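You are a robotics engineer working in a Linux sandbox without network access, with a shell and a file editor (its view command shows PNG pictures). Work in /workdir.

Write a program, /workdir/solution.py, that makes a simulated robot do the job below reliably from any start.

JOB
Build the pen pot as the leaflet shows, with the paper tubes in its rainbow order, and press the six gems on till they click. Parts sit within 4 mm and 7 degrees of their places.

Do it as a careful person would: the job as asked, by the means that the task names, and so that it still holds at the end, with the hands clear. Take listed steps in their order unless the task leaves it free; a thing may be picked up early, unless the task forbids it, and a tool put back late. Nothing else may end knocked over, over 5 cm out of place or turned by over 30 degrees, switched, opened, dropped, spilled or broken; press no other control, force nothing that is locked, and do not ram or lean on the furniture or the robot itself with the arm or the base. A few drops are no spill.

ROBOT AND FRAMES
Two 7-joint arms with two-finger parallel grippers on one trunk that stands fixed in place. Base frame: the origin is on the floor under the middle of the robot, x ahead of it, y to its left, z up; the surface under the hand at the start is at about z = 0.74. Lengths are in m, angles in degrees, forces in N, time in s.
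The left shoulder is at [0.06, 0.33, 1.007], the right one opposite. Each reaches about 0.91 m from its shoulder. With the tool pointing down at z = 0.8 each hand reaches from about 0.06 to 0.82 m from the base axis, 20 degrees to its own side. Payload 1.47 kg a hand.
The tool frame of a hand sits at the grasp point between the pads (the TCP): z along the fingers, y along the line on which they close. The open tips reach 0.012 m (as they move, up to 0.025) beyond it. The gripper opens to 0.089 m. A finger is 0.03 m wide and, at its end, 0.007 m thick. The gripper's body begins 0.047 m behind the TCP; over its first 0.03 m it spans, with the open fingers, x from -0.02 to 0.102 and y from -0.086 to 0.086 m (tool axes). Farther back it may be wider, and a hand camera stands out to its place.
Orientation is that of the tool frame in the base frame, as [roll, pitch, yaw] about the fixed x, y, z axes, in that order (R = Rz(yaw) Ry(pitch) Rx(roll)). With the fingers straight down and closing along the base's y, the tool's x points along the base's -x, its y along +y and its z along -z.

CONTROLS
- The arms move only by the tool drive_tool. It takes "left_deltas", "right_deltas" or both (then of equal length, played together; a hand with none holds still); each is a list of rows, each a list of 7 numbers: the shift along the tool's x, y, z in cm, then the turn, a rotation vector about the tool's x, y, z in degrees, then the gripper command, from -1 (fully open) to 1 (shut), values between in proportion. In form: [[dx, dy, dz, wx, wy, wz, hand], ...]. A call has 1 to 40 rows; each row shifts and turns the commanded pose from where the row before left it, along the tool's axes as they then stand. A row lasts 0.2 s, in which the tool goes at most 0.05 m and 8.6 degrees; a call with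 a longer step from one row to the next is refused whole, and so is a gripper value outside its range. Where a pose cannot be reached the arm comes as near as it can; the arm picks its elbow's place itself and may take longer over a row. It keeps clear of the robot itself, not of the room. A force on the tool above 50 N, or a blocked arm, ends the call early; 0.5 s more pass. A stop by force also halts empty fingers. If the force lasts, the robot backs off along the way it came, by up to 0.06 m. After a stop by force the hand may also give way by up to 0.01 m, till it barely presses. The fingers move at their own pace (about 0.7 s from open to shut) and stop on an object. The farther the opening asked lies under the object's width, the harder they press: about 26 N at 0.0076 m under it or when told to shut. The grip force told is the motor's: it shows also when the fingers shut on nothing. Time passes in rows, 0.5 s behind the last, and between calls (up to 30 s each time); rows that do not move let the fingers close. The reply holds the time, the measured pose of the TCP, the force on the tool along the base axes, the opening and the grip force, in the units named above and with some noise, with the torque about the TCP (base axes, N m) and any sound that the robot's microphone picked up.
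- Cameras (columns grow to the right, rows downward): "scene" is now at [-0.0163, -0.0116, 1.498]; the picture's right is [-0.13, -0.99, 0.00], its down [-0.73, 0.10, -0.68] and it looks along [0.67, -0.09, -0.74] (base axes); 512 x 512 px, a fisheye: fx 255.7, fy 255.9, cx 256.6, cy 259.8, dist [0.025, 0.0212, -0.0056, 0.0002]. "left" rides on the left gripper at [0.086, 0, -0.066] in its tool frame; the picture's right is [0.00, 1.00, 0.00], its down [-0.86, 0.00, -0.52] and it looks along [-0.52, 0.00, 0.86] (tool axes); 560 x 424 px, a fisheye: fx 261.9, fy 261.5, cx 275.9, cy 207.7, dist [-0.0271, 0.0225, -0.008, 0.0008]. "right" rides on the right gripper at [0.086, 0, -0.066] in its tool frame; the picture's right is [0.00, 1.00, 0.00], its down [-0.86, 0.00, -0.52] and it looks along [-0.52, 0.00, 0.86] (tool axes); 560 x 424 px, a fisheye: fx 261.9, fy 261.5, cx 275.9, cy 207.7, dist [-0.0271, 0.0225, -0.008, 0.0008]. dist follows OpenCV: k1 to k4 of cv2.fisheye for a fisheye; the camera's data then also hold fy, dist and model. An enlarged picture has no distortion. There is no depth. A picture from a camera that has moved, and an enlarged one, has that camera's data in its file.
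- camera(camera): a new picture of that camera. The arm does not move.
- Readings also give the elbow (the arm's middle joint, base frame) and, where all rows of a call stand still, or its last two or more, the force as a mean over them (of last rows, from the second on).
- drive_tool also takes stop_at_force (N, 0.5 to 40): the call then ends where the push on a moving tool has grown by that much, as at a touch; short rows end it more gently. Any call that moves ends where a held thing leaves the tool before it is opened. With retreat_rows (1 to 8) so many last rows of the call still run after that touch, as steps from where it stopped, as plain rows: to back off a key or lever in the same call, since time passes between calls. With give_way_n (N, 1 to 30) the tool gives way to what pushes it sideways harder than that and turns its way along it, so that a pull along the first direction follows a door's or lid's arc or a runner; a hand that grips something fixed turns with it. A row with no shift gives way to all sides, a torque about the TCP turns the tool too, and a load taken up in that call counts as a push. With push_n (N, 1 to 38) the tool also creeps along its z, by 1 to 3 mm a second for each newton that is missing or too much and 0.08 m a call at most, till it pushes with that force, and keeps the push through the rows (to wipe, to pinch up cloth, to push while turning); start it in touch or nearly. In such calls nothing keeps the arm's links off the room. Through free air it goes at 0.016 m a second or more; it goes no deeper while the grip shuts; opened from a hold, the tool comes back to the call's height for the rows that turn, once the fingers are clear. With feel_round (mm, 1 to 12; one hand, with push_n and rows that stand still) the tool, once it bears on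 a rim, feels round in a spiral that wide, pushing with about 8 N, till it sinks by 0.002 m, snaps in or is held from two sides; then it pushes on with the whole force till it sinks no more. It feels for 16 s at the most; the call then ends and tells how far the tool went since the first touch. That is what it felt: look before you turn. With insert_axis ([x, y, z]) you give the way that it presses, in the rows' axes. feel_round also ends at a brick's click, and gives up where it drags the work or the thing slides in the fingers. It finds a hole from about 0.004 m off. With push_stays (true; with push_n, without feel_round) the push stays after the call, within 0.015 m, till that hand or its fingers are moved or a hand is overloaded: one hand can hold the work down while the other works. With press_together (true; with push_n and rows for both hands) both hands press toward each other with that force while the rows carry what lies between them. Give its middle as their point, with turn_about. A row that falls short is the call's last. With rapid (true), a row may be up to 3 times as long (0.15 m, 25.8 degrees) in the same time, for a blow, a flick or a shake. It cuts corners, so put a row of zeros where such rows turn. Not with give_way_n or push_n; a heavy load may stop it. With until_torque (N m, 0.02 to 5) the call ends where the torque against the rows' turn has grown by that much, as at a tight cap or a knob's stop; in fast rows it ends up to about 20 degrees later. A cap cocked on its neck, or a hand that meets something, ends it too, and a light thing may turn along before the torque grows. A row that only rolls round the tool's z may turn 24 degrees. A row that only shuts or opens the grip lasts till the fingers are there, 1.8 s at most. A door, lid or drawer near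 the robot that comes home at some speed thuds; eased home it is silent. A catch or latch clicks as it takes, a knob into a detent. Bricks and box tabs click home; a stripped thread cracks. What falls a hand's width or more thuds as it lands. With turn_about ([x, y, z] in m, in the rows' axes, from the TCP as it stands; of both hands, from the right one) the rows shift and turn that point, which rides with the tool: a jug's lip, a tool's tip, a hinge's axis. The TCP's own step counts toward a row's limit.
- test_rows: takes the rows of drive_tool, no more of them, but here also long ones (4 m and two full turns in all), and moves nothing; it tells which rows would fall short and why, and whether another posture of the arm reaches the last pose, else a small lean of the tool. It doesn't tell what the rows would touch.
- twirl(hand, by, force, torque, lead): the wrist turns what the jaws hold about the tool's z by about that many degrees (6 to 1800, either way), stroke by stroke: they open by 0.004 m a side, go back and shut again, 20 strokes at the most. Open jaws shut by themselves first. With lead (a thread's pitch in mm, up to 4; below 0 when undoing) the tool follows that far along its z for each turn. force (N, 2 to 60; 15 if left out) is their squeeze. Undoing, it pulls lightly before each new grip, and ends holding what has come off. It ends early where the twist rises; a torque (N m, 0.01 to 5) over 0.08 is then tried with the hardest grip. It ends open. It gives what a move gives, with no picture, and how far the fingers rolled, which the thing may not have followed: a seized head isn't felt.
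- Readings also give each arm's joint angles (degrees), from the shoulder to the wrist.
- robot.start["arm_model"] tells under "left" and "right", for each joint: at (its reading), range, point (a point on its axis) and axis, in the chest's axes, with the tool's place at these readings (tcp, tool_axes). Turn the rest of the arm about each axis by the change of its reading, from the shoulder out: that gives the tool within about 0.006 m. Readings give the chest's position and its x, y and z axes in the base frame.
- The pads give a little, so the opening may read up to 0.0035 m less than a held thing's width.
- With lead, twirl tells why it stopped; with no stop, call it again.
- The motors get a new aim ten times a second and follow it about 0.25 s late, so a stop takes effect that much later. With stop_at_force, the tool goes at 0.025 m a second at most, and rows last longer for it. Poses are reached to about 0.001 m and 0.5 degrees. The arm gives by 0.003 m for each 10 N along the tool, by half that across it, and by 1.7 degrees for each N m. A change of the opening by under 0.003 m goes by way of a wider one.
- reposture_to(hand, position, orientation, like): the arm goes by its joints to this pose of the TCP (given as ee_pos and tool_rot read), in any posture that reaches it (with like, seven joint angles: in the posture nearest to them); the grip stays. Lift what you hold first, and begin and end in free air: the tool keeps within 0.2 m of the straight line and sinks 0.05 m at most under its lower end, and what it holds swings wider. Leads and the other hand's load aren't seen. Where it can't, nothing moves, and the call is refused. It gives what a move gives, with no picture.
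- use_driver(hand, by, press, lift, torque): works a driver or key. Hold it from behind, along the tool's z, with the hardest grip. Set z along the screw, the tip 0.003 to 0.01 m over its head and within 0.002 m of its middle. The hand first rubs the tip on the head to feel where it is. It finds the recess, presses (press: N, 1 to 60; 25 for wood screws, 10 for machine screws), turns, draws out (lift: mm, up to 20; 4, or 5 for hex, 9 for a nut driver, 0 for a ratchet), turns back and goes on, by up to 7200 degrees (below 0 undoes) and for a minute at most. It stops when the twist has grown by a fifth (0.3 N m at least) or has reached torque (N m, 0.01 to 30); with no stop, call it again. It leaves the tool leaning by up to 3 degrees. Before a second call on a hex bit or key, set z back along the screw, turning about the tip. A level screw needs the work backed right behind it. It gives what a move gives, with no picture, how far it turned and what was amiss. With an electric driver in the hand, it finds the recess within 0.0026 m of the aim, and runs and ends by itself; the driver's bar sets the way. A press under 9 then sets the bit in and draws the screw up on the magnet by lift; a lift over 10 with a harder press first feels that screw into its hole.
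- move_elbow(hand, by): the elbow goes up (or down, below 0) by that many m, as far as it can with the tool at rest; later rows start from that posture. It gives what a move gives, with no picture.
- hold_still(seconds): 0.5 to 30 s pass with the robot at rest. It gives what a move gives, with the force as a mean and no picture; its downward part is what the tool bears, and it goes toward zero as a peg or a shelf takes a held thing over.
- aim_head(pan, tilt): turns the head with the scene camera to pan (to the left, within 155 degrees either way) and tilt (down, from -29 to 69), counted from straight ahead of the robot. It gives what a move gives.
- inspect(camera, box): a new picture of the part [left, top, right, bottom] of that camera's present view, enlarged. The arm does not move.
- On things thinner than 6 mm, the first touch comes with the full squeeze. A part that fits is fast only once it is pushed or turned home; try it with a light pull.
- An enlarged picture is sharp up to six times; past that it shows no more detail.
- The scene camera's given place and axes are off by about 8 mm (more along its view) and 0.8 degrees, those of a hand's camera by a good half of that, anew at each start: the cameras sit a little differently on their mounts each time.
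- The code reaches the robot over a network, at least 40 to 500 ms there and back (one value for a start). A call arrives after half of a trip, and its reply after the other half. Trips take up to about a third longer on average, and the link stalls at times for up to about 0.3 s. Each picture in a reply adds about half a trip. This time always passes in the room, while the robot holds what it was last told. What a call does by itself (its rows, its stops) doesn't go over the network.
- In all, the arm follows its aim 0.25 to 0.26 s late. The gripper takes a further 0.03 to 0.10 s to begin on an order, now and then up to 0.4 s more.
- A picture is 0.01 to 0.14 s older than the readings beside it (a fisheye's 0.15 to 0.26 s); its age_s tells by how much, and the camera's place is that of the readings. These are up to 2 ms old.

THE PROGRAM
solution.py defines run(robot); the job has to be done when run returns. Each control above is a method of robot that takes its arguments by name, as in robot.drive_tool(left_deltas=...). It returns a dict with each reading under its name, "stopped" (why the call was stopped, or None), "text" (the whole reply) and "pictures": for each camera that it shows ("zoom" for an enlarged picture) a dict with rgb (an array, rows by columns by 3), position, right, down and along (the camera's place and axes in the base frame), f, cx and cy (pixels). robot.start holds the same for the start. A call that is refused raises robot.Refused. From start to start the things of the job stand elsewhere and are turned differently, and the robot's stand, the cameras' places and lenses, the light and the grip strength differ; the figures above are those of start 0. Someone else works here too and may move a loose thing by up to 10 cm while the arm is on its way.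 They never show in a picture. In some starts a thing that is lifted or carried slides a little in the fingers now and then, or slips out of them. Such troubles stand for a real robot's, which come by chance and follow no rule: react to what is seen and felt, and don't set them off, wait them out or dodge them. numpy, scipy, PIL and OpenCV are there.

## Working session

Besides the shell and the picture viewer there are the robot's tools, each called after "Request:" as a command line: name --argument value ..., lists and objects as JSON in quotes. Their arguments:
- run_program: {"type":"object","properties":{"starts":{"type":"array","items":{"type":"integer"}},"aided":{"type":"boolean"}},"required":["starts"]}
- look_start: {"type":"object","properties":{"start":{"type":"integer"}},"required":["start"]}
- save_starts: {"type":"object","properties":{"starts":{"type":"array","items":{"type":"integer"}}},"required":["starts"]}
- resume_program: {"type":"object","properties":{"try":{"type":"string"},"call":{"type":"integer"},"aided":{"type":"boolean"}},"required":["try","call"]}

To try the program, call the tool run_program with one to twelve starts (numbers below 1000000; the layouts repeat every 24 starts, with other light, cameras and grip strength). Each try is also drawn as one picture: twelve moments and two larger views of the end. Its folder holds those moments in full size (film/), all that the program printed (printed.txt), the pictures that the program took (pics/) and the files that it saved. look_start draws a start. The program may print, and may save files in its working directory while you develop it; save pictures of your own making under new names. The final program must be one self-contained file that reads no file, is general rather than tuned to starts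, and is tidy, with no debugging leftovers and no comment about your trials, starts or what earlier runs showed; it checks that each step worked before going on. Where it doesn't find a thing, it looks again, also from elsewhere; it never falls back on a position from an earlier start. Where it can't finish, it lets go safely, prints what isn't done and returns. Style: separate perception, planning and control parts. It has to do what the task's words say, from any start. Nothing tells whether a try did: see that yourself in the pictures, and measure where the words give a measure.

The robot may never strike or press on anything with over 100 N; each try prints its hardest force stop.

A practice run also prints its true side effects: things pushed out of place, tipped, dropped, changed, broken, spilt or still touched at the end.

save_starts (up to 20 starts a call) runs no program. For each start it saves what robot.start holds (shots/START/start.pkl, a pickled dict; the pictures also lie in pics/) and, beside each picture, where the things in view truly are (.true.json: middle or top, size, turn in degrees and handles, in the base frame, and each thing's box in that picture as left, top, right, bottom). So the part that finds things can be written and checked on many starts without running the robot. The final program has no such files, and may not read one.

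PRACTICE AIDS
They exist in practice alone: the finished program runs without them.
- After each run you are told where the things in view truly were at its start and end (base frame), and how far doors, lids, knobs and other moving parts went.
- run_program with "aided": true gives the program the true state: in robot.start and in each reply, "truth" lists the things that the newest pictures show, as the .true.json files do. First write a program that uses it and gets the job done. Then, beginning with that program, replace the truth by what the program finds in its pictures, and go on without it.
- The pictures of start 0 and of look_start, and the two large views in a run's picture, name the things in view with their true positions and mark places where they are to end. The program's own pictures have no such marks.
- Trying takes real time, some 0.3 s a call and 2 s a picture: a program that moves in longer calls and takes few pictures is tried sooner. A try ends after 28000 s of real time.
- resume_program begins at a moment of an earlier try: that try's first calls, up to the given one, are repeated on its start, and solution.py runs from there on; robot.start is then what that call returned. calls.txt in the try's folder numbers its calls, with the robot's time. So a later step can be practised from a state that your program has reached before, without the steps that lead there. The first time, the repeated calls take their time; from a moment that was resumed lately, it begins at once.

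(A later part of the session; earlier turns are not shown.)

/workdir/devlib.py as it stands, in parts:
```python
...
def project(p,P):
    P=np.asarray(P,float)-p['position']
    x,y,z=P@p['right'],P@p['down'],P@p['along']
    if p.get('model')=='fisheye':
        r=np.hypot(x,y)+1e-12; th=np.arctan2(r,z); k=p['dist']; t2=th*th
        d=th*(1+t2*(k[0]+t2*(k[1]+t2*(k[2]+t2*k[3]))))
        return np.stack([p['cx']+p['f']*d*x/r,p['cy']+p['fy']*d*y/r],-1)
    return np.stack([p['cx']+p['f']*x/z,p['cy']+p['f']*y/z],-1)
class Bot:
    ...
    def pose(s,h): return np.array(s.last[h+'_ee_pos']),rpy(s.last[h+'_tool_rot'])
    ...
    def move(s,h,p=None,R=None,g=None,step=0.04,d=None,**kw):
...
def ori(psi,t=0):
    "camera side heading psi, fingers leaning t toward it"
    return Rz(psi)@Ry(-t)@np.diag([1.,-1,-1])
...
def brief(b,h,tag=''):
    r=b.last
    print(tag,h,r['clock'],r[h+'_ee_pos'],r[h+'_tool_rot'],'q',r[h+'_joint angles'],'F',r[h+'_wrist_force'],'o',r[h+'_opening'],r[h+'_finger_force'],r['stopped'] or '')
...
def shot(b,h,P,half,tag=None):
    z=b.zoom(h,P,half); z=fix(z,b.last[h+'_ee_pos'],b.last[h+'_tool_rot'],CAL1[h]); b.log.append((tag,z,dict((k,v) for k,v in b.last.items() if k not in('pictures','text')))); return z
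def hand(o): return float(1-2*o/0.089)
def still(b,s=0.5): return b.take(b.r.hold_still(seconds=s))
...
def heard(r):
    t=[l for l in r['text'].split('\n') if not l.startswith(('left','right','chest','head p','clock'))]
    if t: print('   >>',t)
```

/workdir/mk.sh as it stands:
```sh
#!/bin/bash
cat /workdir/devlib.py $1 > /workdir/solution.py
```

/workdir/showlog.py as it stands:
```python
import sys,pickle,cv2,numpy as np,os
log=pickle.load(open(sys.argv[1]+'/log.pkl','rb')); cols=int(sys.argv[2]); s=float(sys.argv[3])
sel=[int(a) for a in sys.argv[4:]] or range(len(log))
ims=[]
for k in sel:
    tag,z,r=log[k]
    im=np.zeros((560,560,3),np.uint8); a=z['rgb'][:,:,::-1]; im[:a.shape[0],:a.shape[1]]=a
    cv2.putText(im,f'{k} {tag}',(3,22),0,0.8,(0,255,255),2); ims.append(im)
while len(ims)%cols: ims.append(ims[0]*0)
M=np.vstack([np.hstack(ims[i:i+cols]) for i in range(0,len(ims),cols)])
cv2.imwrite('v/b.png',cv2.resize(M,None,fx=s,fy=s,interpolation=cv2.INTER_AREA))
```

Request:
run_program --starts '[1]'

```text
start 1: the program ran to its end; ended at 218 s after 140 calls; force stops 0; side effects: none; picture: runs/010_start1/film.png
truly, at the start (base frame, m): paper tube middle [0.64, 0.15, 0.795], turned -90.0 degrees; paper tube middle [0.64, -0.195, 0.795], turned -90.0 degrees; paper tube middle [0.71, 0.085, 0.795], turned -90.0 degrees; paper tube middle [0.71, -0.26, 0.795], turned -90.0 degrees; paper tube middle [0.71, 0.215, 0.795], turned -90.0 degrees; paper tube middle [0.64, -0.325, 0.795], turned -90.0 degrees; paper tube middle [0.71, -0.195, 0.795], turned -90.0 degrees; paper tube middle [0.71, 0.15, 0.795], turned -90.0 degrees; paper tube middle [0.64, -0.26, 0.795], turned -90.0 degrees; paper tube middle [0.64, 0.085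, 0.795], turned -90.0 degrees; paper tube middle [0.71, -0.325, 0.795], turned -90.0 degrees; paper tube middle [0.64, 0.215, 0.795], turned -90.0 degrees; card liner middle [0.658, 0.299, 0.795], turned 9.0 degrees; stud collar middle [0.51, 0.224, 0.76], turned -80.0 degrees; press-on gem middle [0.547, 0.005, 0.754], turned -35.0 degrees; press-on gem middle [0.538, -0.027, 0.754], turned -94.0 degrees
truly, at the end (base frame, m): paper tube middle [0.646, -0.025, 0.807], turned -99.0 degrees; paper tube middle [0.66, -0.081, 0.807], turned -92.0 degrees; paper tube middle [0.619, -0.039, 0.807], turned -99.0 degrees; paper tube middle [0.676, -0.055, 0.807], turned -90.0 degrees; paper tube middle [0.619, -0.069, 0.807], turned -98.0 degrees; paper tube middle [0.661, -0.029, 0.807], turned -93.0 degrees; paper tube middle [0.645, -0.084, 0.807], turned -93.0 degrees; paper tube middle [0.631, -0.028, 0.807], turned -97.0 degrees; paper tube middle [0.671, -0.07, 0.807], turned -90.0 degrees; paper tube middle [0.615, -0.054, 0.807], turned -98.0 degrees; paper tube middle [0.671, -0.039, 0.807], turned -90.0 degrees; paper tube middle [0.63, -0.08, 0.807], turned -85.0 degrees; card liner middle [0.658, 0.299, 0.795], turned 9.0 degrees; stud collar middle [0.51, 0.224, 0.76], turned -80.0 degrees; press-on gem middle [0.547, 0.005, 0.754], turned -35.0 degrees; press-on gem middle [0.538, -0.027, 0.754], turned -94.0 degrees
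.9, 84.0, -15.2, 47.2, 15.6] F [0.6, 0.3, 0.7] o 0.0135 25.0 
   err [-0.   0.5 -0.7]
in left 125.9 [0.6442, -0.0245, 0.8868] [180.0, -15.3, -25.3] q [19.4, 36.4, 15.9, 85.6, -15.5, 44.7, 15.4] F [-0.3, -0.5, 0.3] o 0.0135 24.8 
shut left 133.9 [0.7091, 0.1514, 0.8587] [179.9, -14.9, -24.5] q [1.2, 37.0, 16.9, 89.6, -11.1, 40.3, -3.5] F [-0.3, -0.6, 0.4] o 0.0134 25.0 
over left 139.8 [0.6286, -0.0283, 0.8986] [180.0, -14.9, -25.1] q [18.7, 33.8, 17.8, 87.9, -16.4, 45.8, 17.3] F [-0.4, -0.8, 0.0] o 0.0134 24.8 
   err [-0.9  0.5  0.7]
in left 141.4 [0.6301, -0.0281, 0.8858] [180.0, -14.9, -25.1] q [18.8, 34.8, 17.5, 88.3, -16.8, 44.3, 17.6] F [-0.3, -0.8, 0.1] o 0.0134 24.7 
shut left 149.4 [0.709, 0.0855, 0.8574] [179.9, -15.3, -25.1] q [6.7, 41.0, 18.0, 83.7, -14.9, 42.3, 3.6] F [-0.4, 0.3, 0.2] o 0.0135 25.0 
over left 156.2 [0.6179, -0.0396, 0.8981] [-179.7, -15.0, -25.0] q [19.5, 33.3, 18.5, 88.7, -17.8, 45.7, 19.8] F [0.5, -0.6, 0.3] o 0.0135 24.5 
   err [-0.8 -0.   0.2]
in left 158.6 [0.6194, -0.0396, 0.8863] [-180.0, -14.6, -24.9] q [19.5, 34.6, 18.3, 88.6, -17.8, 44.8, 19.7] F [-0.2, -0.2, 0.6] o 0.0135 24.9 
shut left 165.2 [0.6399, 0.0855, 0.858] [-179.8, -14.7, -24.9] q [6.0, 29.1, 18.8, 102.6, -14.5, 35.5, 7.4] F [0.1, 0.1, 0.1] o 0.0134 25.2 
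over left 172.4 [0.6146, -0.0543, 0.8981] [179.7, -15.0, -24.8] q [20.1, 34.6, 19.6, 87.1, -18.6, 46.3, 21.4] F [0.3, -0.4, -0.3] o 0.0134 24.8 
   err [-0.1  0.1  0.2]
in left 174.0 [0.6144, -0.0538, 0.8847] [179.7, -15.0, -24.7] q [20.2, 35.4, 19.2, 87.9, -19.0, 44.7, 21.9] F [0.4, -0.1, 0.2] o 0.0134 24.6 
shut left 182.8 [0.7094, 0.2152, 0.8574] [-179.7, -15.0, -25.0] q [-6.6, 34.8, 18.9, 93.9, -10.5, 38.6, -9.8] F [0.3, 0.5, 0.0] o 0.0136 24.5 
over left 190.9 [0.6198, -0.0699, 0.8985] [179.8, -14.9, -24.7] q [20.3, 37.8, 21.5, 82.2, -21.0, 48.8, 23.3] F [0.2, -0.1, 0.2] o 0.0136 24.3 
   err [ 1.1 -0.7  0.6]
in left 192.4 [0.6184, -0.0693, 0.8853] [-179.9, -15.3, -24.8] q [20.6, 38.1, 20.9, 84.0, -21.9, 46.5, 24.2] F [-0.7, 0.1, 0.4] o 0.0136 24.9 
shut left 201.3 [0.6399, 0.215, 0.8578] [179.9, -14.7, -25.2] q [-11.2, 23.2, 22.9, 112.3, -8.8, 32.1, -9.4] F [0.2, -0.1, -0.2] o 0.0139 25.3 
over left 208.2 [0.6285, -0.0798, 0.8979] [179.7, -14.7, -24.9] q [20.6, 41.0, 22.7, 77.2, -22.3, 51.1, 23.4] F [0.6, 0.0, -0.7] o 0.0139 24.8 
   err [-1.   0.2  0. ]
in left 209.8 [0.6297, -0.0793, 0.8853] [-180.0, -15.1, -24.9] q [19.6, 42.1, 24.0, 78.1, -24.8, 49.6, 24.9] F [-0.2, -0.1, -0.4] o 0.0134 24.9
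```

```bash
cd /workdir && tail -3 runs/010_start1/calls.txt && cat > t9.py <<'EOF'
def run(robot):
    robot.start.setdefault('pictures',{})
    b=Bot(robot); h='left'
    B=np.array([0.645,-0.0547]); L=np.array([0.658,0.299])
    R=ori(0,0)
    top=lambda xy,z: np.r_[xy,z-0.010+0.0238]
    b.move(h,top(L,0.89),R,hand(0.065)); b.move(h,top(L,0.842),R,step=0.015)
    b.move(h,g=1); brief(b,h,'shut')
    b.move(h,top(L,0.965),R); still(b); shot(b,h,[*L,0.93],130,'held')
    R=ori(-30,0)
    b.move(h,top(B,0.965),R); still(b); b.move(h,top(B,0.955),R); still(b); brief(b,h,'over'); shot(b,h,[*B,0.88],100,'over')
    for z in (0.945,0.93,0.90,0.88,0.867):
        r=b.move(h,top(B,z),R,step=0.005,stop_at_force=8); brief(b,h,'in'); heard(r)
        if r['stopped']: break
    shot(b,h,[*B,0.86],100,'in')
    if not r['stopped']:
        r=b.move(h,g=hand(0.06)); heard(r); still(b); shot(b,h,[*B,0.86],100,'let go')
        b.move(h,top(B,0.92),R)
        b.move(h,[*(B-[0.04,0]),0.92],ori(0,25),-1); still(b); shot(b,h,[*B,0.85],100,'after')
        b.move(h,[*B,0.92],ori(0,0),-1); still(b); shot(b,h,[*B,0.85],100,'after')
    pickle.dump(b.log,open('log.pkl','wb'))
EOF
./mk.sh t9.py
```

```text
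138 215.7 s camera
139 215.8 s inspect
140 217.8 s drive_tool
```

Request:
resume_program --try "010_start1" --call 140

```text
start 1: the program ran to its end; ended at 235 s after 17 calls; force stops 0; side effects: pot liner is still touched; picture: runs/011_start1/film.png
truly, at the start (base frame, m): paper tube middle [0.64, 0.15, 0.795], turned -90.0 degrees; paper tube middle [0.64, -0.195, 0.795], turned -90.0 degrees; paper tube middle [0.71, 0.085, 0.795], turned -90.0 degrees; paper tube middle [0.71, -0.26, 0.795], turned -90.0 degrees; paper tube middle [0.71, 0.215, 0.795], turned -90.0 degrees; paper tube middle [0.64, -0.325, 0.795], turned -90.0 degrees; paper tube middle [0.71, -0.195, 0.795], turned -90.0 degrees; paper tube middle [0.71, 0.15, 0.795], turned -90.0 degrees; paper tube middle [0.64, -0.26, 0.795], turned -90.0 degrees; paper tube middle [0.64, 0.085, 0.795], turned -90.0 degrees; paper tube middle [0.71, -0.325, 0.795], turned -90.0 degrees; paper tube middle [0.64, 0.215, 0.795], turned -90.0 degrees; card liner middle [0.658, 0.299, 0.795], turned 9.0 degrees; stud collar middle [0.51, 0.224, 0.76], turned -80.0 degrees; press-on gem middle [0.547, 0.005, 0.754], turned -35.0 degrees; press-on gem middle [0.538, -0.027, 0.754], turned -94.0 degrees
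truly, at the end (base frame, m): paper tube middle [0.645, -0.025, 0.808], turned -99.0 degrees; paper tube middle [0.66, -0.081, 0.807], turned -92.0 degrees; paper tube middle [0.619, -0.039, 0.807], turned -99.0 degrees; paper tube middle [0.676, -0.055, 0.807], turned -90.0 degrees; paper tube middle [0.619, -0.069, 0.807], turned -98.0 degrees; paper tube middle [0.661, -0.029, 0.807], turned -93.0 degrees; paper tube middle [0.645, -0.084, 0.807], turned -93.0 degrees; paper tube middle [0.631, -0.028, 0.807], turned -97.0 degrees; paper tube middle [0.671, -0.07, 0.807], turned -90.0 degrees; paper tube middle [0.615, -0.054, 0.807], turned -98.0 degrees; paper tube middle [0.671, -0.039, 0.807], turned -90.0 degrees; paper tube middle [0.63, -0.08, 0.807], turned -85.0 degrees; card liner middle [0.642, -0.045, 0.902], turned -19.0 degrees; stud collar middle [0.51, 0.224, 0.76], turned -80.0 degrees; press-on gem middle [0.547, 0.005, 0.754], turned -35.0 degrees; press-on gem middle [0.538, -0.027, 0.754], turned -94.0 degrees
shut left 223.6 [0.658, 0.2997, 0.8554] [179.9, -0.1, 0.0] q [-11.8, 32.3, 18.0, 93.1, -11.3, 56.4, 9.9] F [0.8, 0.0, -0.2] o 0.0423 24.5 
over left 232.0 [0.6434, -0.0353, 0.975] [-179.8, -0.1, -28.5] q [28.1, 61.3, 20.1, 22.5, -18.0, 97.3, 7.2] F [0.2, 0.1, -0.3] o 0.0423 24.4 
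in left 233.5 [0.6428, -0.0406, 0.9694] [-179.8, -0.2, -29.0] q [28.7, 60.3, 16.8, 25.0, -14.9, 95.4, 6.8] F [0.3, -0.3, 0.4] o 0.0423 24.8 
STOP stopped in row 5 (left hand): the force on the tool changed by as much as was asked; the commanded pose now lies on the row's line, as far along as the tool got
in left 235.1 [0.6435, -0.0465, 0.9617] [179.9, -0.4, -29.3] q [30.3, 63.8, 14.8, 19.7, -13.3, 96.7, 5.9] F [-0.4, 0.1, 2.7] o 0.0423 24.2 stopped in row 5 (left hand): the force on the tool changed by as much as was asked; the commanded pose now lies on the row's line, as far along as the tool got
   >> ["stopped in row 5 (left hand): the force on the tool changed by as much as was asked; the commanded pose now lies on the row's line, as far along as the tool got"]
```

```bash
cd /workdir && cat > t9.py <<'EOF'
def run(robot):
    robot.start.setdefault('pictures',{})
    b=Bot(robot); h='left'
    B=np.array([0.645,-0.0547]); L=np.array([0.658,0.299])
    R=ori(0,22)
    top=lambda xy,z: np.r_[xy,z-0.010]-R@np.array([-0.004,0,0.0238])
    b.move(h,top(L,0.89),R,hand(0.065)); b.move(h,top(L,0.842),R,step=0.015)
    b.move(h,g=1); brief(b,h,'shut')
    b.move(h,top(L,0.965),R); still(b); shot(b,h,[*L,0.93],130,'held')
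    R=ori(-30,22)
    b.move(h,top(B,0.965),R); still(b); b.move(h,top(B,0.955),R); still(b); brief(b,h,'over'); print(top(B,.955)); shot(b,h,[*B,0.88],100,'over')
    for z in (0.945,0.93,0.90,0.88,0.872):
        r=b.move(h,top(B,z),R,step=0.005,stop_at_force=8); brief(b,h,'in'); heard(r)
        if r['stopped']: break
    shot(b,h,[*B,0.86],100,'in')
    if not r['stopped']:
        r=b.move(h,g=hand(0.06)); heard(r); still(b); shot(b,h,[*B,0.86],100,'let go')
        b.move(h,top(B,0.92),R)
        b.move(h,[*(B-[0.04,0]),0.92],ori(0,25),-1); still(b); shot(b,h,[*B,0.85],100,'after')
        b.move(h,[*B,0.92],ori(0,10),-1); still(b); shot(b,h,[*B,0.85],100,'after')
    pickle.dump(b.log,open('log.pkl','wb'))
EOF
./mk.sh t9.py
```

```text
(no output)
```

Request:
resume_program --try "010_start1" --call 140

```text
start 1: the program ran to its end; ended at 249 s after 33 calls; force stops 0; side effects: none; picture: runs/012_start1/film.png
truly, at the start (base frame, m): paper tube middle [0.64, 0.15, 0.795], turned -90.0 degrees; paper tube middle [0.64, -0.195, 0.795], turned -90.0 degrees; paper tube middle [0.71, 0.085, 0.795], turned -90.0 degrees; paper tube middle [0.71, -0.26, 0.795], turned -90.0 degrees; paper tube middle [0.71, 0.215, 0.795], turned -90.0 degrees; paper tube middle [0.64, -0.325, 0.795], turned -90.0 degrees; paper tube middle [0.71, -0.195, 0.795], turned -90.0 degrees; paper tube middle [0.71, 0.15, 0.795], turned -90.0 degrees; paper tube middle [0.64, -0.26, 0.795], turned -90.0 degrees; paper tube middle [0.64, 0.085, 0.795], turned -90.0 degrees; paper tube middle [0.71, -0.325, 0.795], turned -90.0 degrees; paper tube middle [0.64, 0.215, 0.795], turned -90.0 degrees; card liner middle [0.658, 0.299, 0.795], turned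 9.0 degrees; stud collar middle [0.51, 0.224, 0.76], turned -80.0 degrees; press-on gem middle [0.547, 0.005, 0.754], turned -35.0 degrees; press-on gem middle [0.538, -0.027, 0.754], turned -94.0 degrees
truly, at the end (base frame, m): paper tube middle [0.646, -0.025, 0.807], turned -99.0 degrees; paper tube middle [0.66, -0.081, 0.807], turned -92.0 degrees; paper tube middle [0.619, -0.039, 0.807], turned -99.0 degrees; paper tube middle [0.676, -0.055, 0.807], turned -90.0 degrees; paper tube middle [0.619, -0.069, 0.807], turned -99.0 degrees; paper tube middle [0.661, -0.029, 0.807], turned -93.0 degrees; paper tube middle [0.645, -0.084, 0.807], turned -93.0 degrees; paper tube middle [0.631, -0.028, 0.807], turned -97.0 degrees; paper tube middle [0.671, -0.07, 0.807], turned -90.0 degrees; paper tube middle [0.615, -0.054, 0.807], turned -98.0 degrees; paper tube middle [0.671, -0.039, 0.807], turned -90.0 degrees; paper tube middle [0.63, -0.08, 0.807], turned -85.0 degrees; card liner middle [0.644, -0.055, 0.807], turned -19.0 degrees; stud collar middle [0.51, 0.224, 0.76], turned -80.0 degrees; press-on gem middle [0.547, 0.005, 0.754], turned -35.0 degrees; press-on gem middle [0.538, -0.027, 0.754], turned -94.0 degrees
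shut left 223.0 [0.6538, 0.2984, 0.8561] [179.9, -22.1, 0.2] q [-12.7, 20.7, 15.6, 118.9, -17.4, 19.7, 16.3] F [-0.1, 0.3, 1.7] o 0.0423 25.2 
over left 231.9 [0.6396, -0.0519, 0.9686] [179.7, -21.8, -29.8] q [12.5, 31.7, 27.7, 84.5, -21.3, 46.4, 15.9] F [-0.3, 0.0, -1.3] o 0.0423 25.6 
[ 0.64049069 -0.05209655  0.9685654 ]
in left 234.1 [0.6399, -0.0523, 0.9588] [-179.9, -22.2, -30.5] q [12.6, 32.0, 27.3, 85.7, -22.0, 44.5, 16.0] F [-0.2, 0.0, -0.6] o 0.0423 24.7 
in left 235.5 [0.6409, -0.0524, 0.9437] [-180.0, -22.1, -30.0] q [13.0, 33.0, 26.6, 86.6, -22.7, 42.8, 16.9] F [-0.4, -0.9, 0.8] o 0.0423 24.6 
in left 237.5 [0.6403, -0.0523, 0.9142] [-180.0, -22.1, -30.0] q [12.0, 35.1, 27.3, 88.7, -25.7, 39.3, 19.0] F [0.5, 0.4, -0.4] o 0.0423 24.6 
in left 239.3 [0.6407, -0.0512, 0.8932] [-180.0, -22.1, -30.0] q [12.4, 36.4, 26.2, 89.9, -26.7, 36.7, 19.9] F [0.1, -0.1, 1.0] o 0.0423 24.3 
in left 240.3 [0.6405, -0.0527, 0.8857] [179.7, -21.7, -29.6] q [12.8, 37.3, 25.9, 89.7, -26.9, 36.4, 20.4] F [1.0, 0.0, 0.0] o 0.0423 24.9
```

```bash
cd /workdir && python3 showlog.py runs/012_start1 3 0.8; tail -1 runs/012_start1/calls.txt
```

```text
173 249.2 s inspect
```

View /workdir/v/b.png

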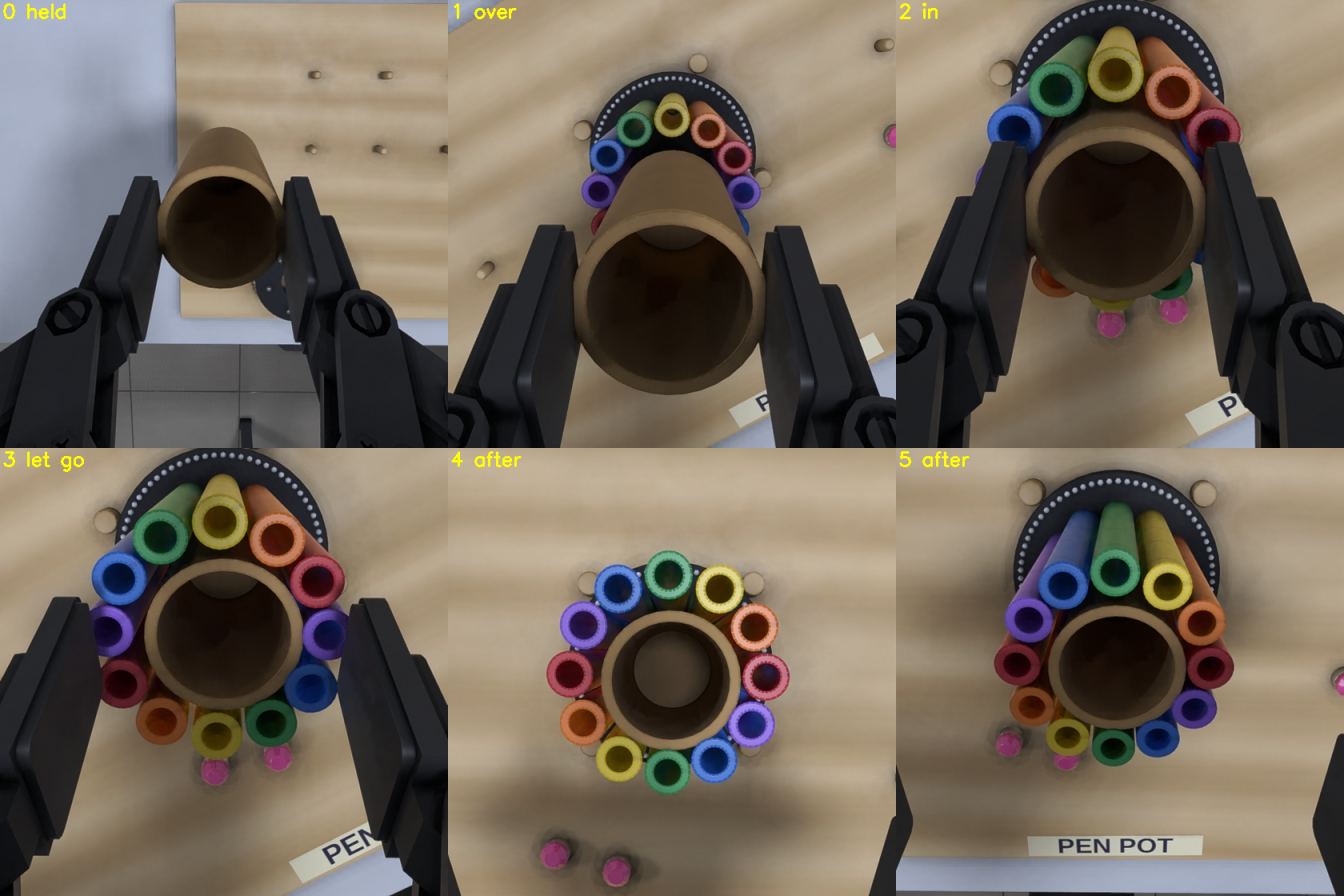

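```bash
cd /workdir && python3 -c "
import json,glob
seen=set()
for s in range(12):
  for f in glob.glob(f'shots/{s}/pics/*.true.json'):
    for t in json.load(open(f))['things']:
        if t['name'] not in seen: seen.add(t['name']); print(t)
"; cat > t10.py <<'EOF'
T=20
def run(robot):
    robot.start.setdefault('pictures',{})
    b=Bot(robot); h='left'
    B=np.array([0.645,-0.0547]); C=np.array([0.510,0.224])
    psi=57 if T==0 else -30
    depth=0.006 if T==0 else 0.009
    top=lambda xy,z,R: np.r_[xy,z-depth]-R@np.array([-0.0 if T==0 else -0.001,0.0264,0.0245])
    R=ori(psi+10,T)
    b.move(h,top(C,0.92,R),R,hand(0.046)); b.move(h,top(C,0.79,R),R); still(b);shot(b,h,[*C,0.767],110,'pre')
    r=b.move(h,top(C,0.767,R),R,step=0.005,stop_at_force=6); brief(b,h,'at');shot(b,h,[*C,0.767],130,'at')
    b.move(h,g=1); brief(b,h,'shut'); shot(b,h,[*C,0.767],130,'shut')
    b.move(h,top(C,0.895,R),R); still(b); brief(b,h,'held'); shot(b,h,[*C,0.895],130,'held')
    R=ori(psi,T)
    b.move(h,top(B,0.895,R),R); still(b); b.move(h,top(B,0.882,R),R); still(b); brief(b,h,'over'); print(top(B,.882,R)); shot(b,h,[*B,0.88],130,'over')
    for z in (0.875,0.871,0.867,0.863,0.858):
        r=b.move(h,top(B,z,R),R,step=0.002,stop_at_force=8); brief(b,h,'in'); heard(r); print(b.pose(h)[0][2]-top(B,0,R)[2])
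        if r['stopped']: break
    shot(b,h,[*B,0.86],130,'in')
    r=b.move(h,g=hand(0.046)); heard(r); still(b); shot(b,h,[*B,0.86],130,'let go')
    b.move(h,top(B,0.90,R),R)
    b.move(h,[*(B-[0.04,0]),0.92],ori(0,25),-1); still(b); shot(b,h,[*B,0.85],100,'after')
    b.move(h,[*B,0.92],ori(0,10),-1); still(b); shot(b,h,[*B,0.85],100,'after')
    pickle.dump(b.log,open('log.pkl','wb'))
EOF
./mk.sh t10.py
```

```text
{'name': 'paper tube', 'centre': [0.69, 0.1, 0.795], 'size': [0.014, 0.014, 0.095], 'yaw': -90.0, 'tilt': 0, 'foot_top_z': [0.748, 0.843], 'box': [195, 244, 202, 264]}
{'name': 'card liner', 'centre': [0.676, 0.254, 0.795], 'size': [0.043, 0.043, 0.094], 'yaw': -178.0, 'tilt': 0, 'foot_top_z': [0.748, 0.842], 'box': [154, 255, 168, 271]}
{'name': 'stud collar', 'centre': [0.793, 0.245, 0.76], 'size': [0.088, 0.088, 0.024], 'yaw': -180.0, 'tilt': 0, 'foot_top_z': [0.748, 0.771]}
{'name': 'press-on gem', 'centre': [0.649, -0.369, 0.754], 'size': [0.014, 0.014, 0.012], 'yaw': -109.0, 'tilt': 0, 'foot_top_z': [0.748, 0.76]}
```

Request:
resume_program --try "012_start1" --call 173

```text
start 1: the program ran to its end; ended at 286 s after 41 calls; force stops 0; side effects: none; picture: runs/013_start1/film.png
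truly, at the start (base frame, m): paper tube middle [0.64, 0.15, 0.795], turned -90.0 degrees; paper tube middle [0.64, -0.195, 0.795], turned -90.0 degrees; paper tube middle [0.71, 0.085, 0.795], turned -90.0 degrees; paper tube middle [0.71, -0.26, 0.795], turned -90.0 degrees; paper tube middle [0.71, 0.215, 0.795], turned -90.0 degrees; paper tube middle [0.64, -0.325, 0.795], turned -90.0 degrees; paper tube middle [0.71, -0.195, 0.795], turned -90.0 degrees; paper tube middle [0.71, 0.15, 0.795], turned -90.0 degrees; paper tube middle [0.64, -0.26, 0.795], turned -90.0 degrees; paper tube middle [0.64, 0.085, 0.795], turned -90.0 degrees; paper tube middle [0.71, -0.325, 0.795], turned -90.0 degrees; paper tube middle [0.64, 0.215, 0.795], turned -90.0 degrees; card liner middle [0.658, 0.299, 0.795], turned 9.0 degrees; stud collar middle [0.51, 0.224, 0.76], turned -80.0 degrees; press-on gem middle [0.547, 0.005, 0.754], turned -35.0 degrees; press-on gem middle [0.538, -0.027, 0.754], turned -94.0 degrees
truly, at the end (base frame, m): paper tube middle [0.66, -0.081, 0.807], turned -92.0 degrees; paper tube middle [0.619, -0.039, 0.807], turned -99.0 degrees; paper tube middle [0.675, -0.054, 0.808], turned -90.0 degrees; paper tube middle [0.619, -0.069, 0.807], turned -99.0 degrees; paper tube middle [0.661, -0.029, 0.807], turned -92.0 degrees; paper tube middle [0.645, -0.084, 0.807], turned -93.0 degrees; paper tube middle [0.671, -0.07, 0.807], turned -90.0 degrees; paper tube middle [0.615, -0.054, 0.808], turned -98.0 degrees; paper tube middle [0.671, -0.04, 0.807], turned -90.0 degrees; paper tube middle [0.63, -0.08, 0.807], turned -85.0 degrees; card liner middle [0.644, -0.055, 0.807], turned -19.0 degrees; stud collar middle [0.644, -0.055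, 0.856], turned -89.0 degrees; press-on gem middle [0.547, 0.005, 0.754], turned -35.0 degrees; press-on gem middle [0.538, -0.027, 0.754], turned -94.0 degrees; press-on gem middle [0.758, -0.276, 0.754], turned 67.0 degrees; press-on gem middle [0.594, -0.385, 0.754], turned -57.0 degrees
at left 256.3 [0.5116, 0.2521, 0.7815] [180.0, -19.9, -20.0] q [-4.2, 12.4, 14.9, 147.3, 13.8, 1.1, -24.0] F [0.6, 0.4, 0.7] o 0.0467 0.0 
shut left 258.1 [0.5117, 0.2522, 0.7818] [-179.9, -19.9, -20.1] q [-4.0, 12.3, 14.7, 147.3, 13.7, 1.2, -23.9] F [1.1, -0.2, 0.4] o 0.0335 25.2 
held left 261.6 [0.5119, 0.2519, 0.9092] [-179.9, -19.9, -20.1] q [-4.6, -8.8, 13.9, 143.6, 12.9, 25.9, -21.2] F [-0.4, 0.4, 0.0] o 0.0335 24.1 
over left 268.0 [0.6517, -0.0283, 0.8962] [179.7, -20.0, -30.0] q [14.5, 35.4, 21.0, 88.6, -18.6, 38.8, 12.3] F [-0.4, -0.9, 0.7] o 0.0335 24.0 
[ 0.65175694 -0.02811703  0.89636449]
in left 270.5 [0.6516, -0.0286, 0.8883] [-179.8, -20.1, -30.1] q [15.1, 36.0, 20.3, 89.0, -19.4, 37.9, 13.0] F [-0.6, -0.8, -0.6] o 0.0335 24.0 
0.8739355106474196
in left 271.5 [0.6518, -0.0286, 0.886] [-179.8, -20.0, -30.1] q [15.1, 36.2, 20.2, 89.1, -19.5, 37.6, 13.1] F [-0.3, -0.6, 0.1] o 0.0335 23.9 
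0.8716355106474196
in left 272.6 [0.6511, -0.0277, 0.8821] [-179.8, -20.0, -30.1] q [15.1, 36.3, 20.1, 89.6, -19.7, 37.0, 13.1] F [0.3, -0.6, 0.9] o 0.0335 24.0 
0.8677355106474196
in left 273.8 [0.6522, -0.0283, 0.8778] [179.5, -20.1, -29.9] q [14.7, 36.9, 20.4, 89.5, -19.2, 36.4, 12.8] F [0.2, 0.9, 0.4] o 0.0335 24.2 
0.8634355106474196
in left 275.0 [0.6522, -0.0284, 0.8776] [-180.0, -20.1, -29.6] q [15.4, 36.8, 19.8, 89.4, -19.8, 36.5, 13.7] F [0.1, 0.1, 7.3] o 0.0335 24.7 
0.8632355106474197
```

```bash
cd /workdir && python3 showlog.py runs/013_start1 3 0.8; tail -1 runs/013_start1/calls.txt
```

```text
214 285.7 s inspect
```

View /workdir/v/b.png

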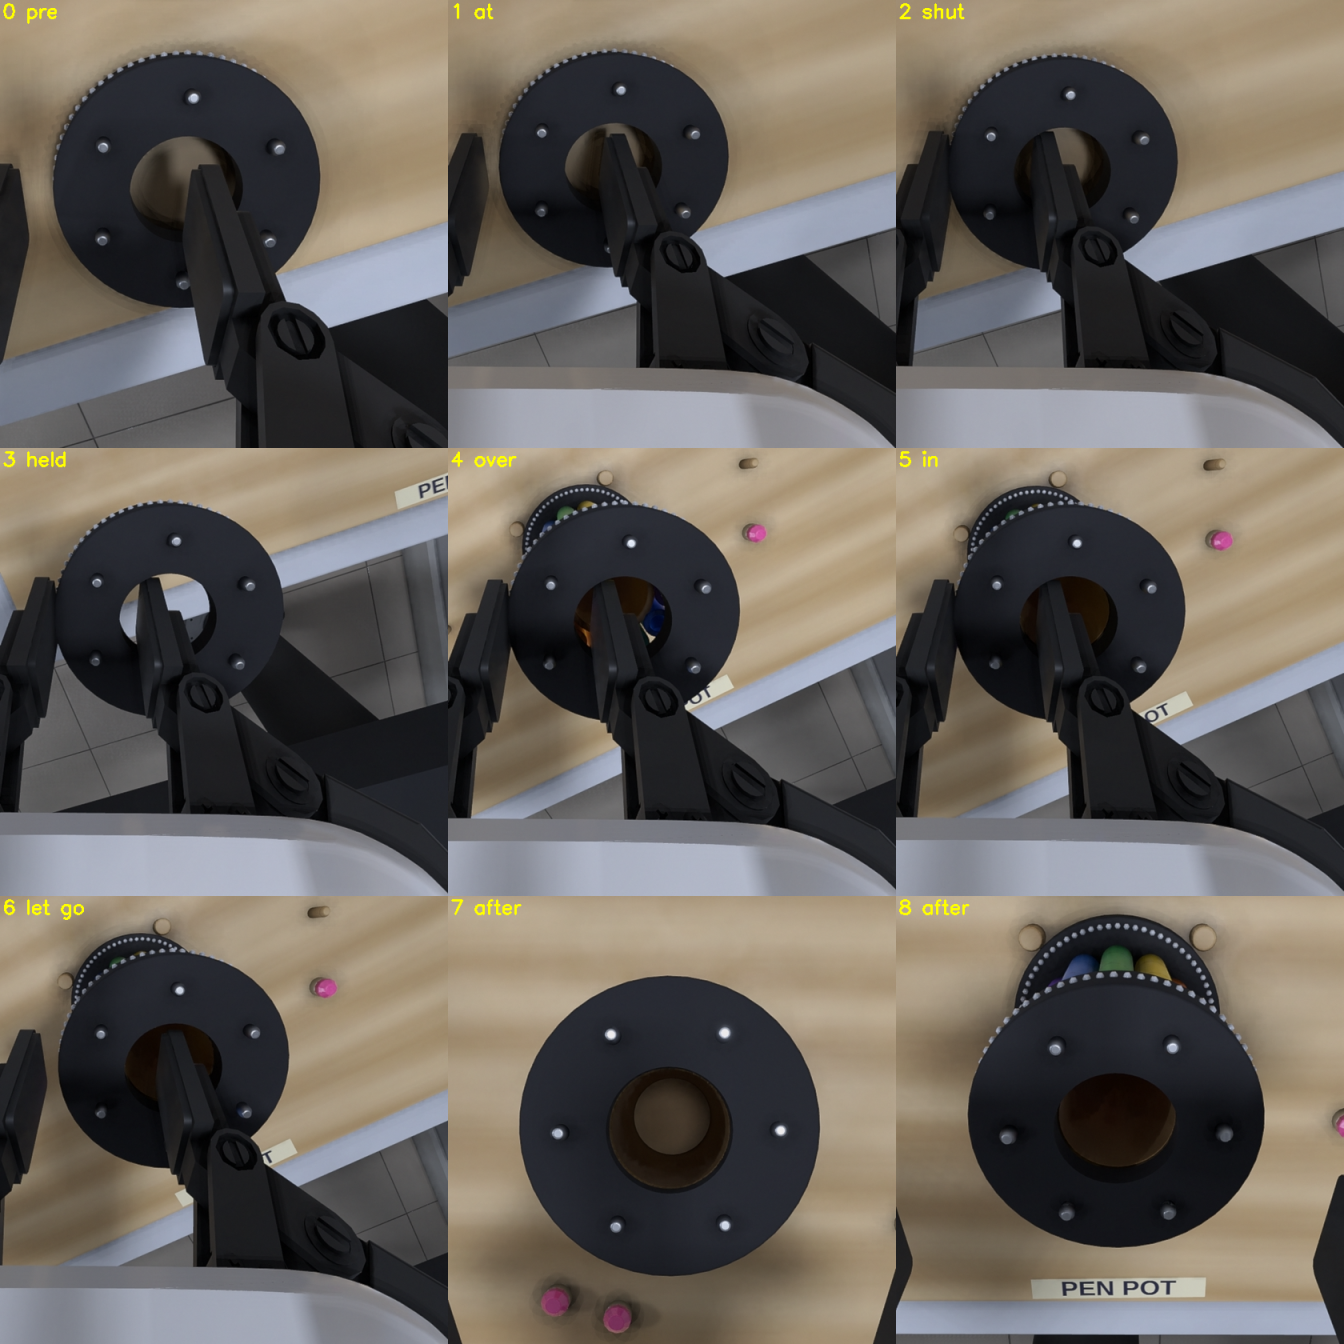

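```bash
cd /workdir && cat > q.py <<'EOF'
from devlib import *
from scipy.optimize import least_squares
np.set_printoptions(precision=2,suppress=True,linewidth=150)
log=pickle.load(open('runs/013_start1/log.pkl','rb'))
obs=[]
for i in (7,8):
    z=log[i][1]; g=z['rgb'].astype(np.float32).mean(2); g=np.minimum(g,130)
    dog=cv2.GaussianBlur(g,(0,0),4)-cv2.GaussianBlur(g,(0,0),12)
    a=np.radians(-89+60*np.arange(6)); P=np.c_[.644+.0313*np.cos(a),-.055+.0313*np.sin(a),0*a+.8675]
    o=[]
    for u,v in project(z,P).astype(int):
        w=dog[v-15:v+16,u-15:u+16]; w=np.maximum(w-.6*w.max(),0); yy,xx=np.mgrid[-15:16,-15:16]
        o.append((u+(w*xx).sum()/w.sum(),v+(w*yy).sum()/w.sum()))
    obs.append((z,np.array(o)))
def f(x):
    a=x[4]*10+np.radians(60*np.arange(6)); P=np.c_[x[0]+x[3]*np.cos(a),x[1]+x[3]*np.sin(a),0*a+x[2]]
    return np.concatenate([(project(z,P)-o).ravel() for z,o in obs])
s=least_squares(f,[.644,-.055,.867,.0313,-.155]);print(s.x*1000,np.degrees(s.x[4]*10),s.fun)
EOF
python3 q.py
```

```text
[ 643.53  -54.81  865.91   31.69 -155.53] -89.1116954106816 [-0.14 -0.09  0.05  0.19  0.34  0.03  0.49 -0.1   0.3   0.01  0.14 -0.   -1.05  0.17 -0.38 -0.98  0.18 -0.83  0.33  0.26 -0.26  0.8  -0.03  0.85]
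```

```bash
cd /workdir && cat > t11.py <<'EOF'
def run(robot):
    robot.start.setdefault('pictures',{})
    b=Bot(robot); b.move('left',[0.4,0.42,1.05],ori(0,10),-1); h='right'
    B=np.array([0.6435,-0.0548])
    for G,k,psi,T,e in (((0.594,-0.385),0,20,0,(0,0)),((0.758,-0.276),1,20,8,(0.001,0.0)),((0.538,-0.027),5,75,0,(0.0,0.002))):
        G=np.array(G); a=np.radians(-89.1+60*k); S=B+0.0315*np.array([np.cos(a),np.sin(a)])+e
        R=ori(psi,T)
        bot=lambda xy,z: np.r_[xy,z+0.002+0.016*math.sin(math.radians(T))]-R@np.array([0,0,0.0252])
        b.move(h,bot(G,0.89),R,hand(0.028)); b.move(h,bot(G,0.77),R); still(b); shot(b,h,[*G,0.754],50,'pre')
        r=b.move(h,bot(G,0.748),R,step=0.008,stop_at_force=6)
        b.move(h,g=1); brief(b,h,'shut'); dz=b.pose(h)[0][2]-bot(G,0.748)[2]; print('dz',dz)
        b.move(h,bot(G,0.89),R); b.move(h,bot(S,0.89),R); b.move(h,bot(S,0.872),R); still(b); print('err',(b.pose(h)[0]-bot(S,0.872))*1000); shot(b,h,[*S,0.872],50,'over')
        for z,F in ((0.868,4),(0.865,4),(0.860,4),(0.858,6),(0.856,8),(0.855,10)):
            r=b.move(h,bot(S,z),R,step=0.001,stop_at_force=F); r2=still(b); print(z,'F',r['right_wrist_force'],r2['right_wrist_force'],'pos',((b.pose(h)[0]-bot(S,0.863))*1000).round(1),r2['right_opening']); heard(r); heard(r2)
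        shot(b,h,[*S,0.868],50,'in')
        r=b.move(h,d=[0,0,0.001]); r=b.move(h,g=hand(0.024)); heard(r)
        b.move(h,bot(S,0.89),R); still(b); shot(b,h,[*S,0.868],50,'after')
    pickle.dump(b.log,open('log.pkl','wb'))
EOF
./mk.sh t11.py
```

```text
(no output)
```

Request:
resume_program --try "013_start1" --call 214

```text
start 1: the program ran to its end; ended at 400 s after 100 calls; force stops 0; side effects: none; picture: runs/014_start1/film.png
truly, at the start (base frame, m): paper tube middle [0.64, 0.15, 0.795], turned -90.0 degrees; paper tube middle [0.64, -0.195, 0.795], turned -90.0 degrees; paper tube middle [0.71, 0.085, 0.795], turned -90.0 degrees; paper tube middle [0.71, -0.26, 0.795], turned -90.0 degrees; paper tube middle [0.71, 0.215, 0.795], turned -90.0 degrees; paper tube middle [0.64, -0.325, 0.795], turned -90.0 degrees; paper tube middle [0.71, -0.195, 0.795], turned -90.0 degrees; paper tube middle [0.71, 0.15, 0.795], turned -90.0 degrees; paper tube middle [0.64, -0.26, 0.795], turned -90.0 degrees; paper tube middle [0.64, 0.085, 0.795], turned -90.0 degrees; paper tube middle [0.71, -0.325, 0.795], turned -90.0 degrees; paper tube middle [0.64, 0.215, 0.795], turned -90.0 degrees; card liner middle [0.658, 0.299, 0.795], turned 9.0 degrees; stud collar middle [0.51, 0.224, 0.76], turned -80.0 degrees; press-on gem middle [0.547, 0.005, 0.754], turned -35.0 degrees; press-on gem middle [0.538, -0.027, 0.754], turned -94.0 degrees
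truly, at the end (base frame, m): paper tube middle [0.646, -0.024, 0.807], turned -99.0 degrees; paper tube middle [0.66, -0.08, 0.807], turned -92.0 degrees; paper tube middle [0.62, -0.039, 0.807], turned -99.0 degrees; paper tube middle [0.676, -0.054, 0.807], turned -90.0 degrees; paper tube middle [0.619, -0.069, 0.807], turned -98.0 degrees; paper tube middle [0.661, -0.029, 0.807], turned -92.0 degrees; paper tube middle [0.645, -0.084, 0.807], turned -92.0 degrees; paper tube middle [0.631, -0.028, 0.808], turned -97.0 degrees; paper tube middle [0.671, -0.069, 0.807], turned -90.0 degrees; paper tube middle [0.616, -0.054, 0.807], turned -98.0 degrees; paper tube middle [0.672, -0.039, 0.807], turned -90.0 degrees; paper tube middle [0.63, -0.08, 0.807], turned -84.0 degrees; card liner middle [0.644, -0.055, 0.807], turned -18.0 degrees; stud collar middle [0.646, -0.053, 0.856], turned -88.0 degrees; press-on gem middle [0.547, 0.005, 0.754], turned -35.0 degrees; press-on gem middle [0.614, -0.067, 0.872], turned -96.0 degrees
hanged by as much as was asked; the commanded pose now lies on the row's line, as far along as the tool got"]
0.855 F [-1.2, 0.0, 8.6] [-0.9, -0.4, 9.1] pos [ 1.5  0.9 -0.4] 0.0138
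shut right 370.8 [0.5383, -0.0275, 0.7755] [-179.9, 0.1, 74.7] q [29.0, 33.0, 3.7, 104.9, -2.9, 42.3, -40.5] F [0.0, 0.3, -0.4] o 0.014 24.9 
dz 0.00029999999999996696
err [-0.87095547 -0.42345056  0.4       ]
0.868 F [0.5, 0.4, -0.1] [-0.3, -0.3, -0.4] pos [ 0.  -0.3  6. ] 0.014
STOP stopped in row 5 (right hand): the force on the tool changed by as much as was asked; the commanded pose now lies on the row's line, as far along as the tool got
0.865 F [-0.3, -0.6, -0.5] [0.1, -0.1, 0.1] pos [0.5 0.6 5.1] 0.014
   >> ["stopped in row 5 (right hand): the force on the tool changed by as much as was asked; the commanded pose now lies on the row's line, as far along as the tool got"]
STOP stopped in row 5 (right hand): the force on the tool changed by as much as was asked; the commanded pose now lies on the row's line, as far along as the tool got
0.86 F [1.1, -0.9, 0.5] [0.5, -0.6, -0.5] pos [0.1 0.2 5. ] 0.014
   >> ["stopped in row 5 (right hand): the force on the tool changed by as much as was asked; the commanded pose now lies on the row's line, as far along as the tool got"]
STOP stopped in row 7 (right hand): the force on the tool changed by as much as was asked; the commanded pose now lies on the row's line, as far along as the tool got
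0.858 F [0.4, -0.6, -0.3] [0.0, 0.1, 0.7] pos [0.1 0.5 5.1] 0.014
   >> ["stopped in row 7 (right hand): the force on the tool changed by as much as was asked; the commanded pose now lies on the row's line, as far along as the tool got"]
STOP stopped in row 9 (right hand): the force on the tool changed by as much as was asked; the commanded pose now lies on the row's line, as far along as the tool got
0.856 F [0.6, -0.2, 0.4] [-0.2, -0.9, 0.4] pos [-0.4  0.5  4.8] 0.014
   >> ["stopped in row 9 (right hand): the force on the tool changed by as much as was asked; the commanded pose now lies on the row's line, as far along as the tool got"]
STOP stopped in row 10 (right hand): the force on the tool changed by as much as was asked; the commanded pose now lies on the row's line, as far along as the tool got
0.855 F [-0.5, -0.2, 0.8] [0.4, -0.1, -0.6] pos [-0.1 -0.   4.8] 0.014
   >> ["stopped in row 10 (right hand): the force on the tool changed by as much as was asked; the commanded pose now lies on the row's line, as far along as the tool got"]
```

```bash
cd /workdir && python3 showlog.py runs/014_start1 4 0.7; tail -1 runs/014_start1/calls.txt; cut -c1-220 runs/014_start1/printed.txt | grep -v STOP
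```

```text
314 399.7 s inspect
shut right 297.6 [0.5943, -0.385, 0.7758] [-180.0, 0.3, 19.9] q [8.0, 29.4, -14.6, 112.1, 11.0, 40.1, -33.2] F [-0.3, -0.3, -0.3] o 0.0141 24.8 
dz 0.0006000000000000449
err [ 0.1052195  -1.80388608 -1.7       ]
0.868 F [0.3, 0.8, -0.4] [-0.7, 0.3, 0.2] pos [-0.5  0.5  6.1] 0.0141
0.865 F [-0.3, -0.6, 0.2] [0.3, -0.6, 1.0] pos [-0.1  0.6  2. ] 0.0141
0.86 F [-0.2, -0.6, 1.4] [0.7, -0.3, 0.4] pos [-0.5  0.4  0.7] 0.0141
   >> ['heard: snap', "stopped in row 6 (right hand): the force on the tool changed by as much as was asked; the commanded pose now lies on the row's line, as far along as the tool got"]
0.858 F [0.0, 0.9, 1.8] [0.1, 0.0, 0.7] pos [0.3 1.1 0.6] 0.0141
   >> ["stopped in row 6 (right hand): the force on the tool changed by as much as was asked; the commanded pose now lies on the row's line, as far along as the tool got"]
0.856 F [-0.2, -0.5, 1.2] [-0.6, 0.4, 1.0] pos [-0.7  0.1  1. ] 0.0141
   >> ["stopped in row 8 (right hand): the force on the tool changed by as much as was asked; the commanded pose now lies on the row's line, as far along as the tool got"]
0.855 F [0.0, -0.1, 0.8] [-0.4, 0.0, 2.2] pos [-0.5  1.1  0.6] 0.0141
   >> ["stopped in row 10 (right hand): the force on the tool changed by as much as was asked; the commanded pose now lies on the row's line, as far along as the tool got"]
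shut right 334.5 [0.7551, -0.2766, 0.7771] [-179.9, -8.0, 20.1] q [8.6, 52.6, -7.0, 72.5, 10.5, 47.8, -22.0] F [-1.0, 0.5, 0.5] o 0.0138 24.6 
dz -8.152494764857021e-05
err [-0.22817064 -0.58091542  0.31847505]
0.868 F [0.0, 0.0, -0.4] [0.0, 0.1, -0.3] pos [ 0.2 -0.7  4.6] 0.0138
0.865 F [0.0, 0.6, 3.5] [0.3, -0.2, 2.5] pos [0.2 0.3 4. ] 0.0138
0.86 F [0.2, -0.3, 1.1] [-0.5, 0.2, 0.2] pos [0.1 0.6 4.2] 0.0138
   >> ["stopped in row 6 (right hand): the force on the tool changed by as much as was asked; the commanded pose now lies on the row's line, as far along as the tool got"]
0.858 F [0.5, 0.0, 0.1] [0.4, -0.5, 0.9] pos [0.2 0.4 4.1] 0.0138
   >> ["stopped in row 8 (right hand): the force on the tool changed by as much as was asked; the commanded pose now lies on the row's line, as far along as the tool got"]
0.856 F [0.3, -0.4, 1.0] [0.1, 0.5, 0.5] pos [-0.6  0.4 -0.1] 0.0138
   >> ['heard: snap', "stopped in row 12 (right hand): the force on the tool changed by as much as was asked; the commanded pose now lies on the row's line, as far along as the tool got"]
0.855 F [-1.2, 0.0, 8.6] [-0.9, -0.4, 9.1] pos [ 1.5  0.9 -0.4] 0.0138
shut right 370.8 [0.5383, -0.0275, 0.7755] [-179.9, 0.1, 74.7] q [29.0, 33.0, 3.7, 104.9, -2.9, 42.3, -40.5] F [0.0, 0.3, -0.4] o 0.014 24.9 
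dz 0.00029999999999996696
err [-0.87095547 -0.42345056  0.4       ]
0.868 F [0.5, 0.4, -0.1] [-0.3, -0.3, -0.4] pos [ 0.  -0.3  6. ] 0.014
0.865 F [-0.3, -0.6, -0.5] [0.1, -0.1, 0.1] pos [0.5 0.6 5.1] 0.014
   >> ["stopped in row 5 (right hand): the force on the tool changed by as much as was asked; the commanded pose now lies on the row's line, as far along as the tool got"]
0.86 F [1.1, -0.9, 0.5] [0.5, -0.6, -0.5] pos [0.1 0.2 5. ] 0.014
   >> ["stopped in row 5 (right hand): the force on the tool changed by as much as was asked; the commanded pose now lies on the row's line, as far along as the tool got"]
0.858 F [0.4, -0.6, -0.3] [0.0, 0.1, 0.7] pos [0.1 0.5 5.1] 0.014
   >> ["stopped in row 7 (right hand): the force on the tool changed by as much as was asked; the commanded pose now lies on the row's line, as far along as the tool got"]
0.856 F [0.6, -0.2, 0.4] [-0.2, -0.9, 0.4] pos [-0.4  0.5  4.8] 0.014
   >> ["stopped in row 9 (right hand): the force on the tool changed by as much as was asked; the commanded pose now lies on the row's line, as far along as the tool got"]
0.855 F [-0.5, -0.2, 0.8] [0.4, -0.1, -0.6] pos [-0.1 -0.   4.8] 0.014
   >> ["stopped in row 10 (right hand): the force on the tool changed by as much as was asked; the commanded pose now lies on the row's line, as far along as the tool got"]
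```

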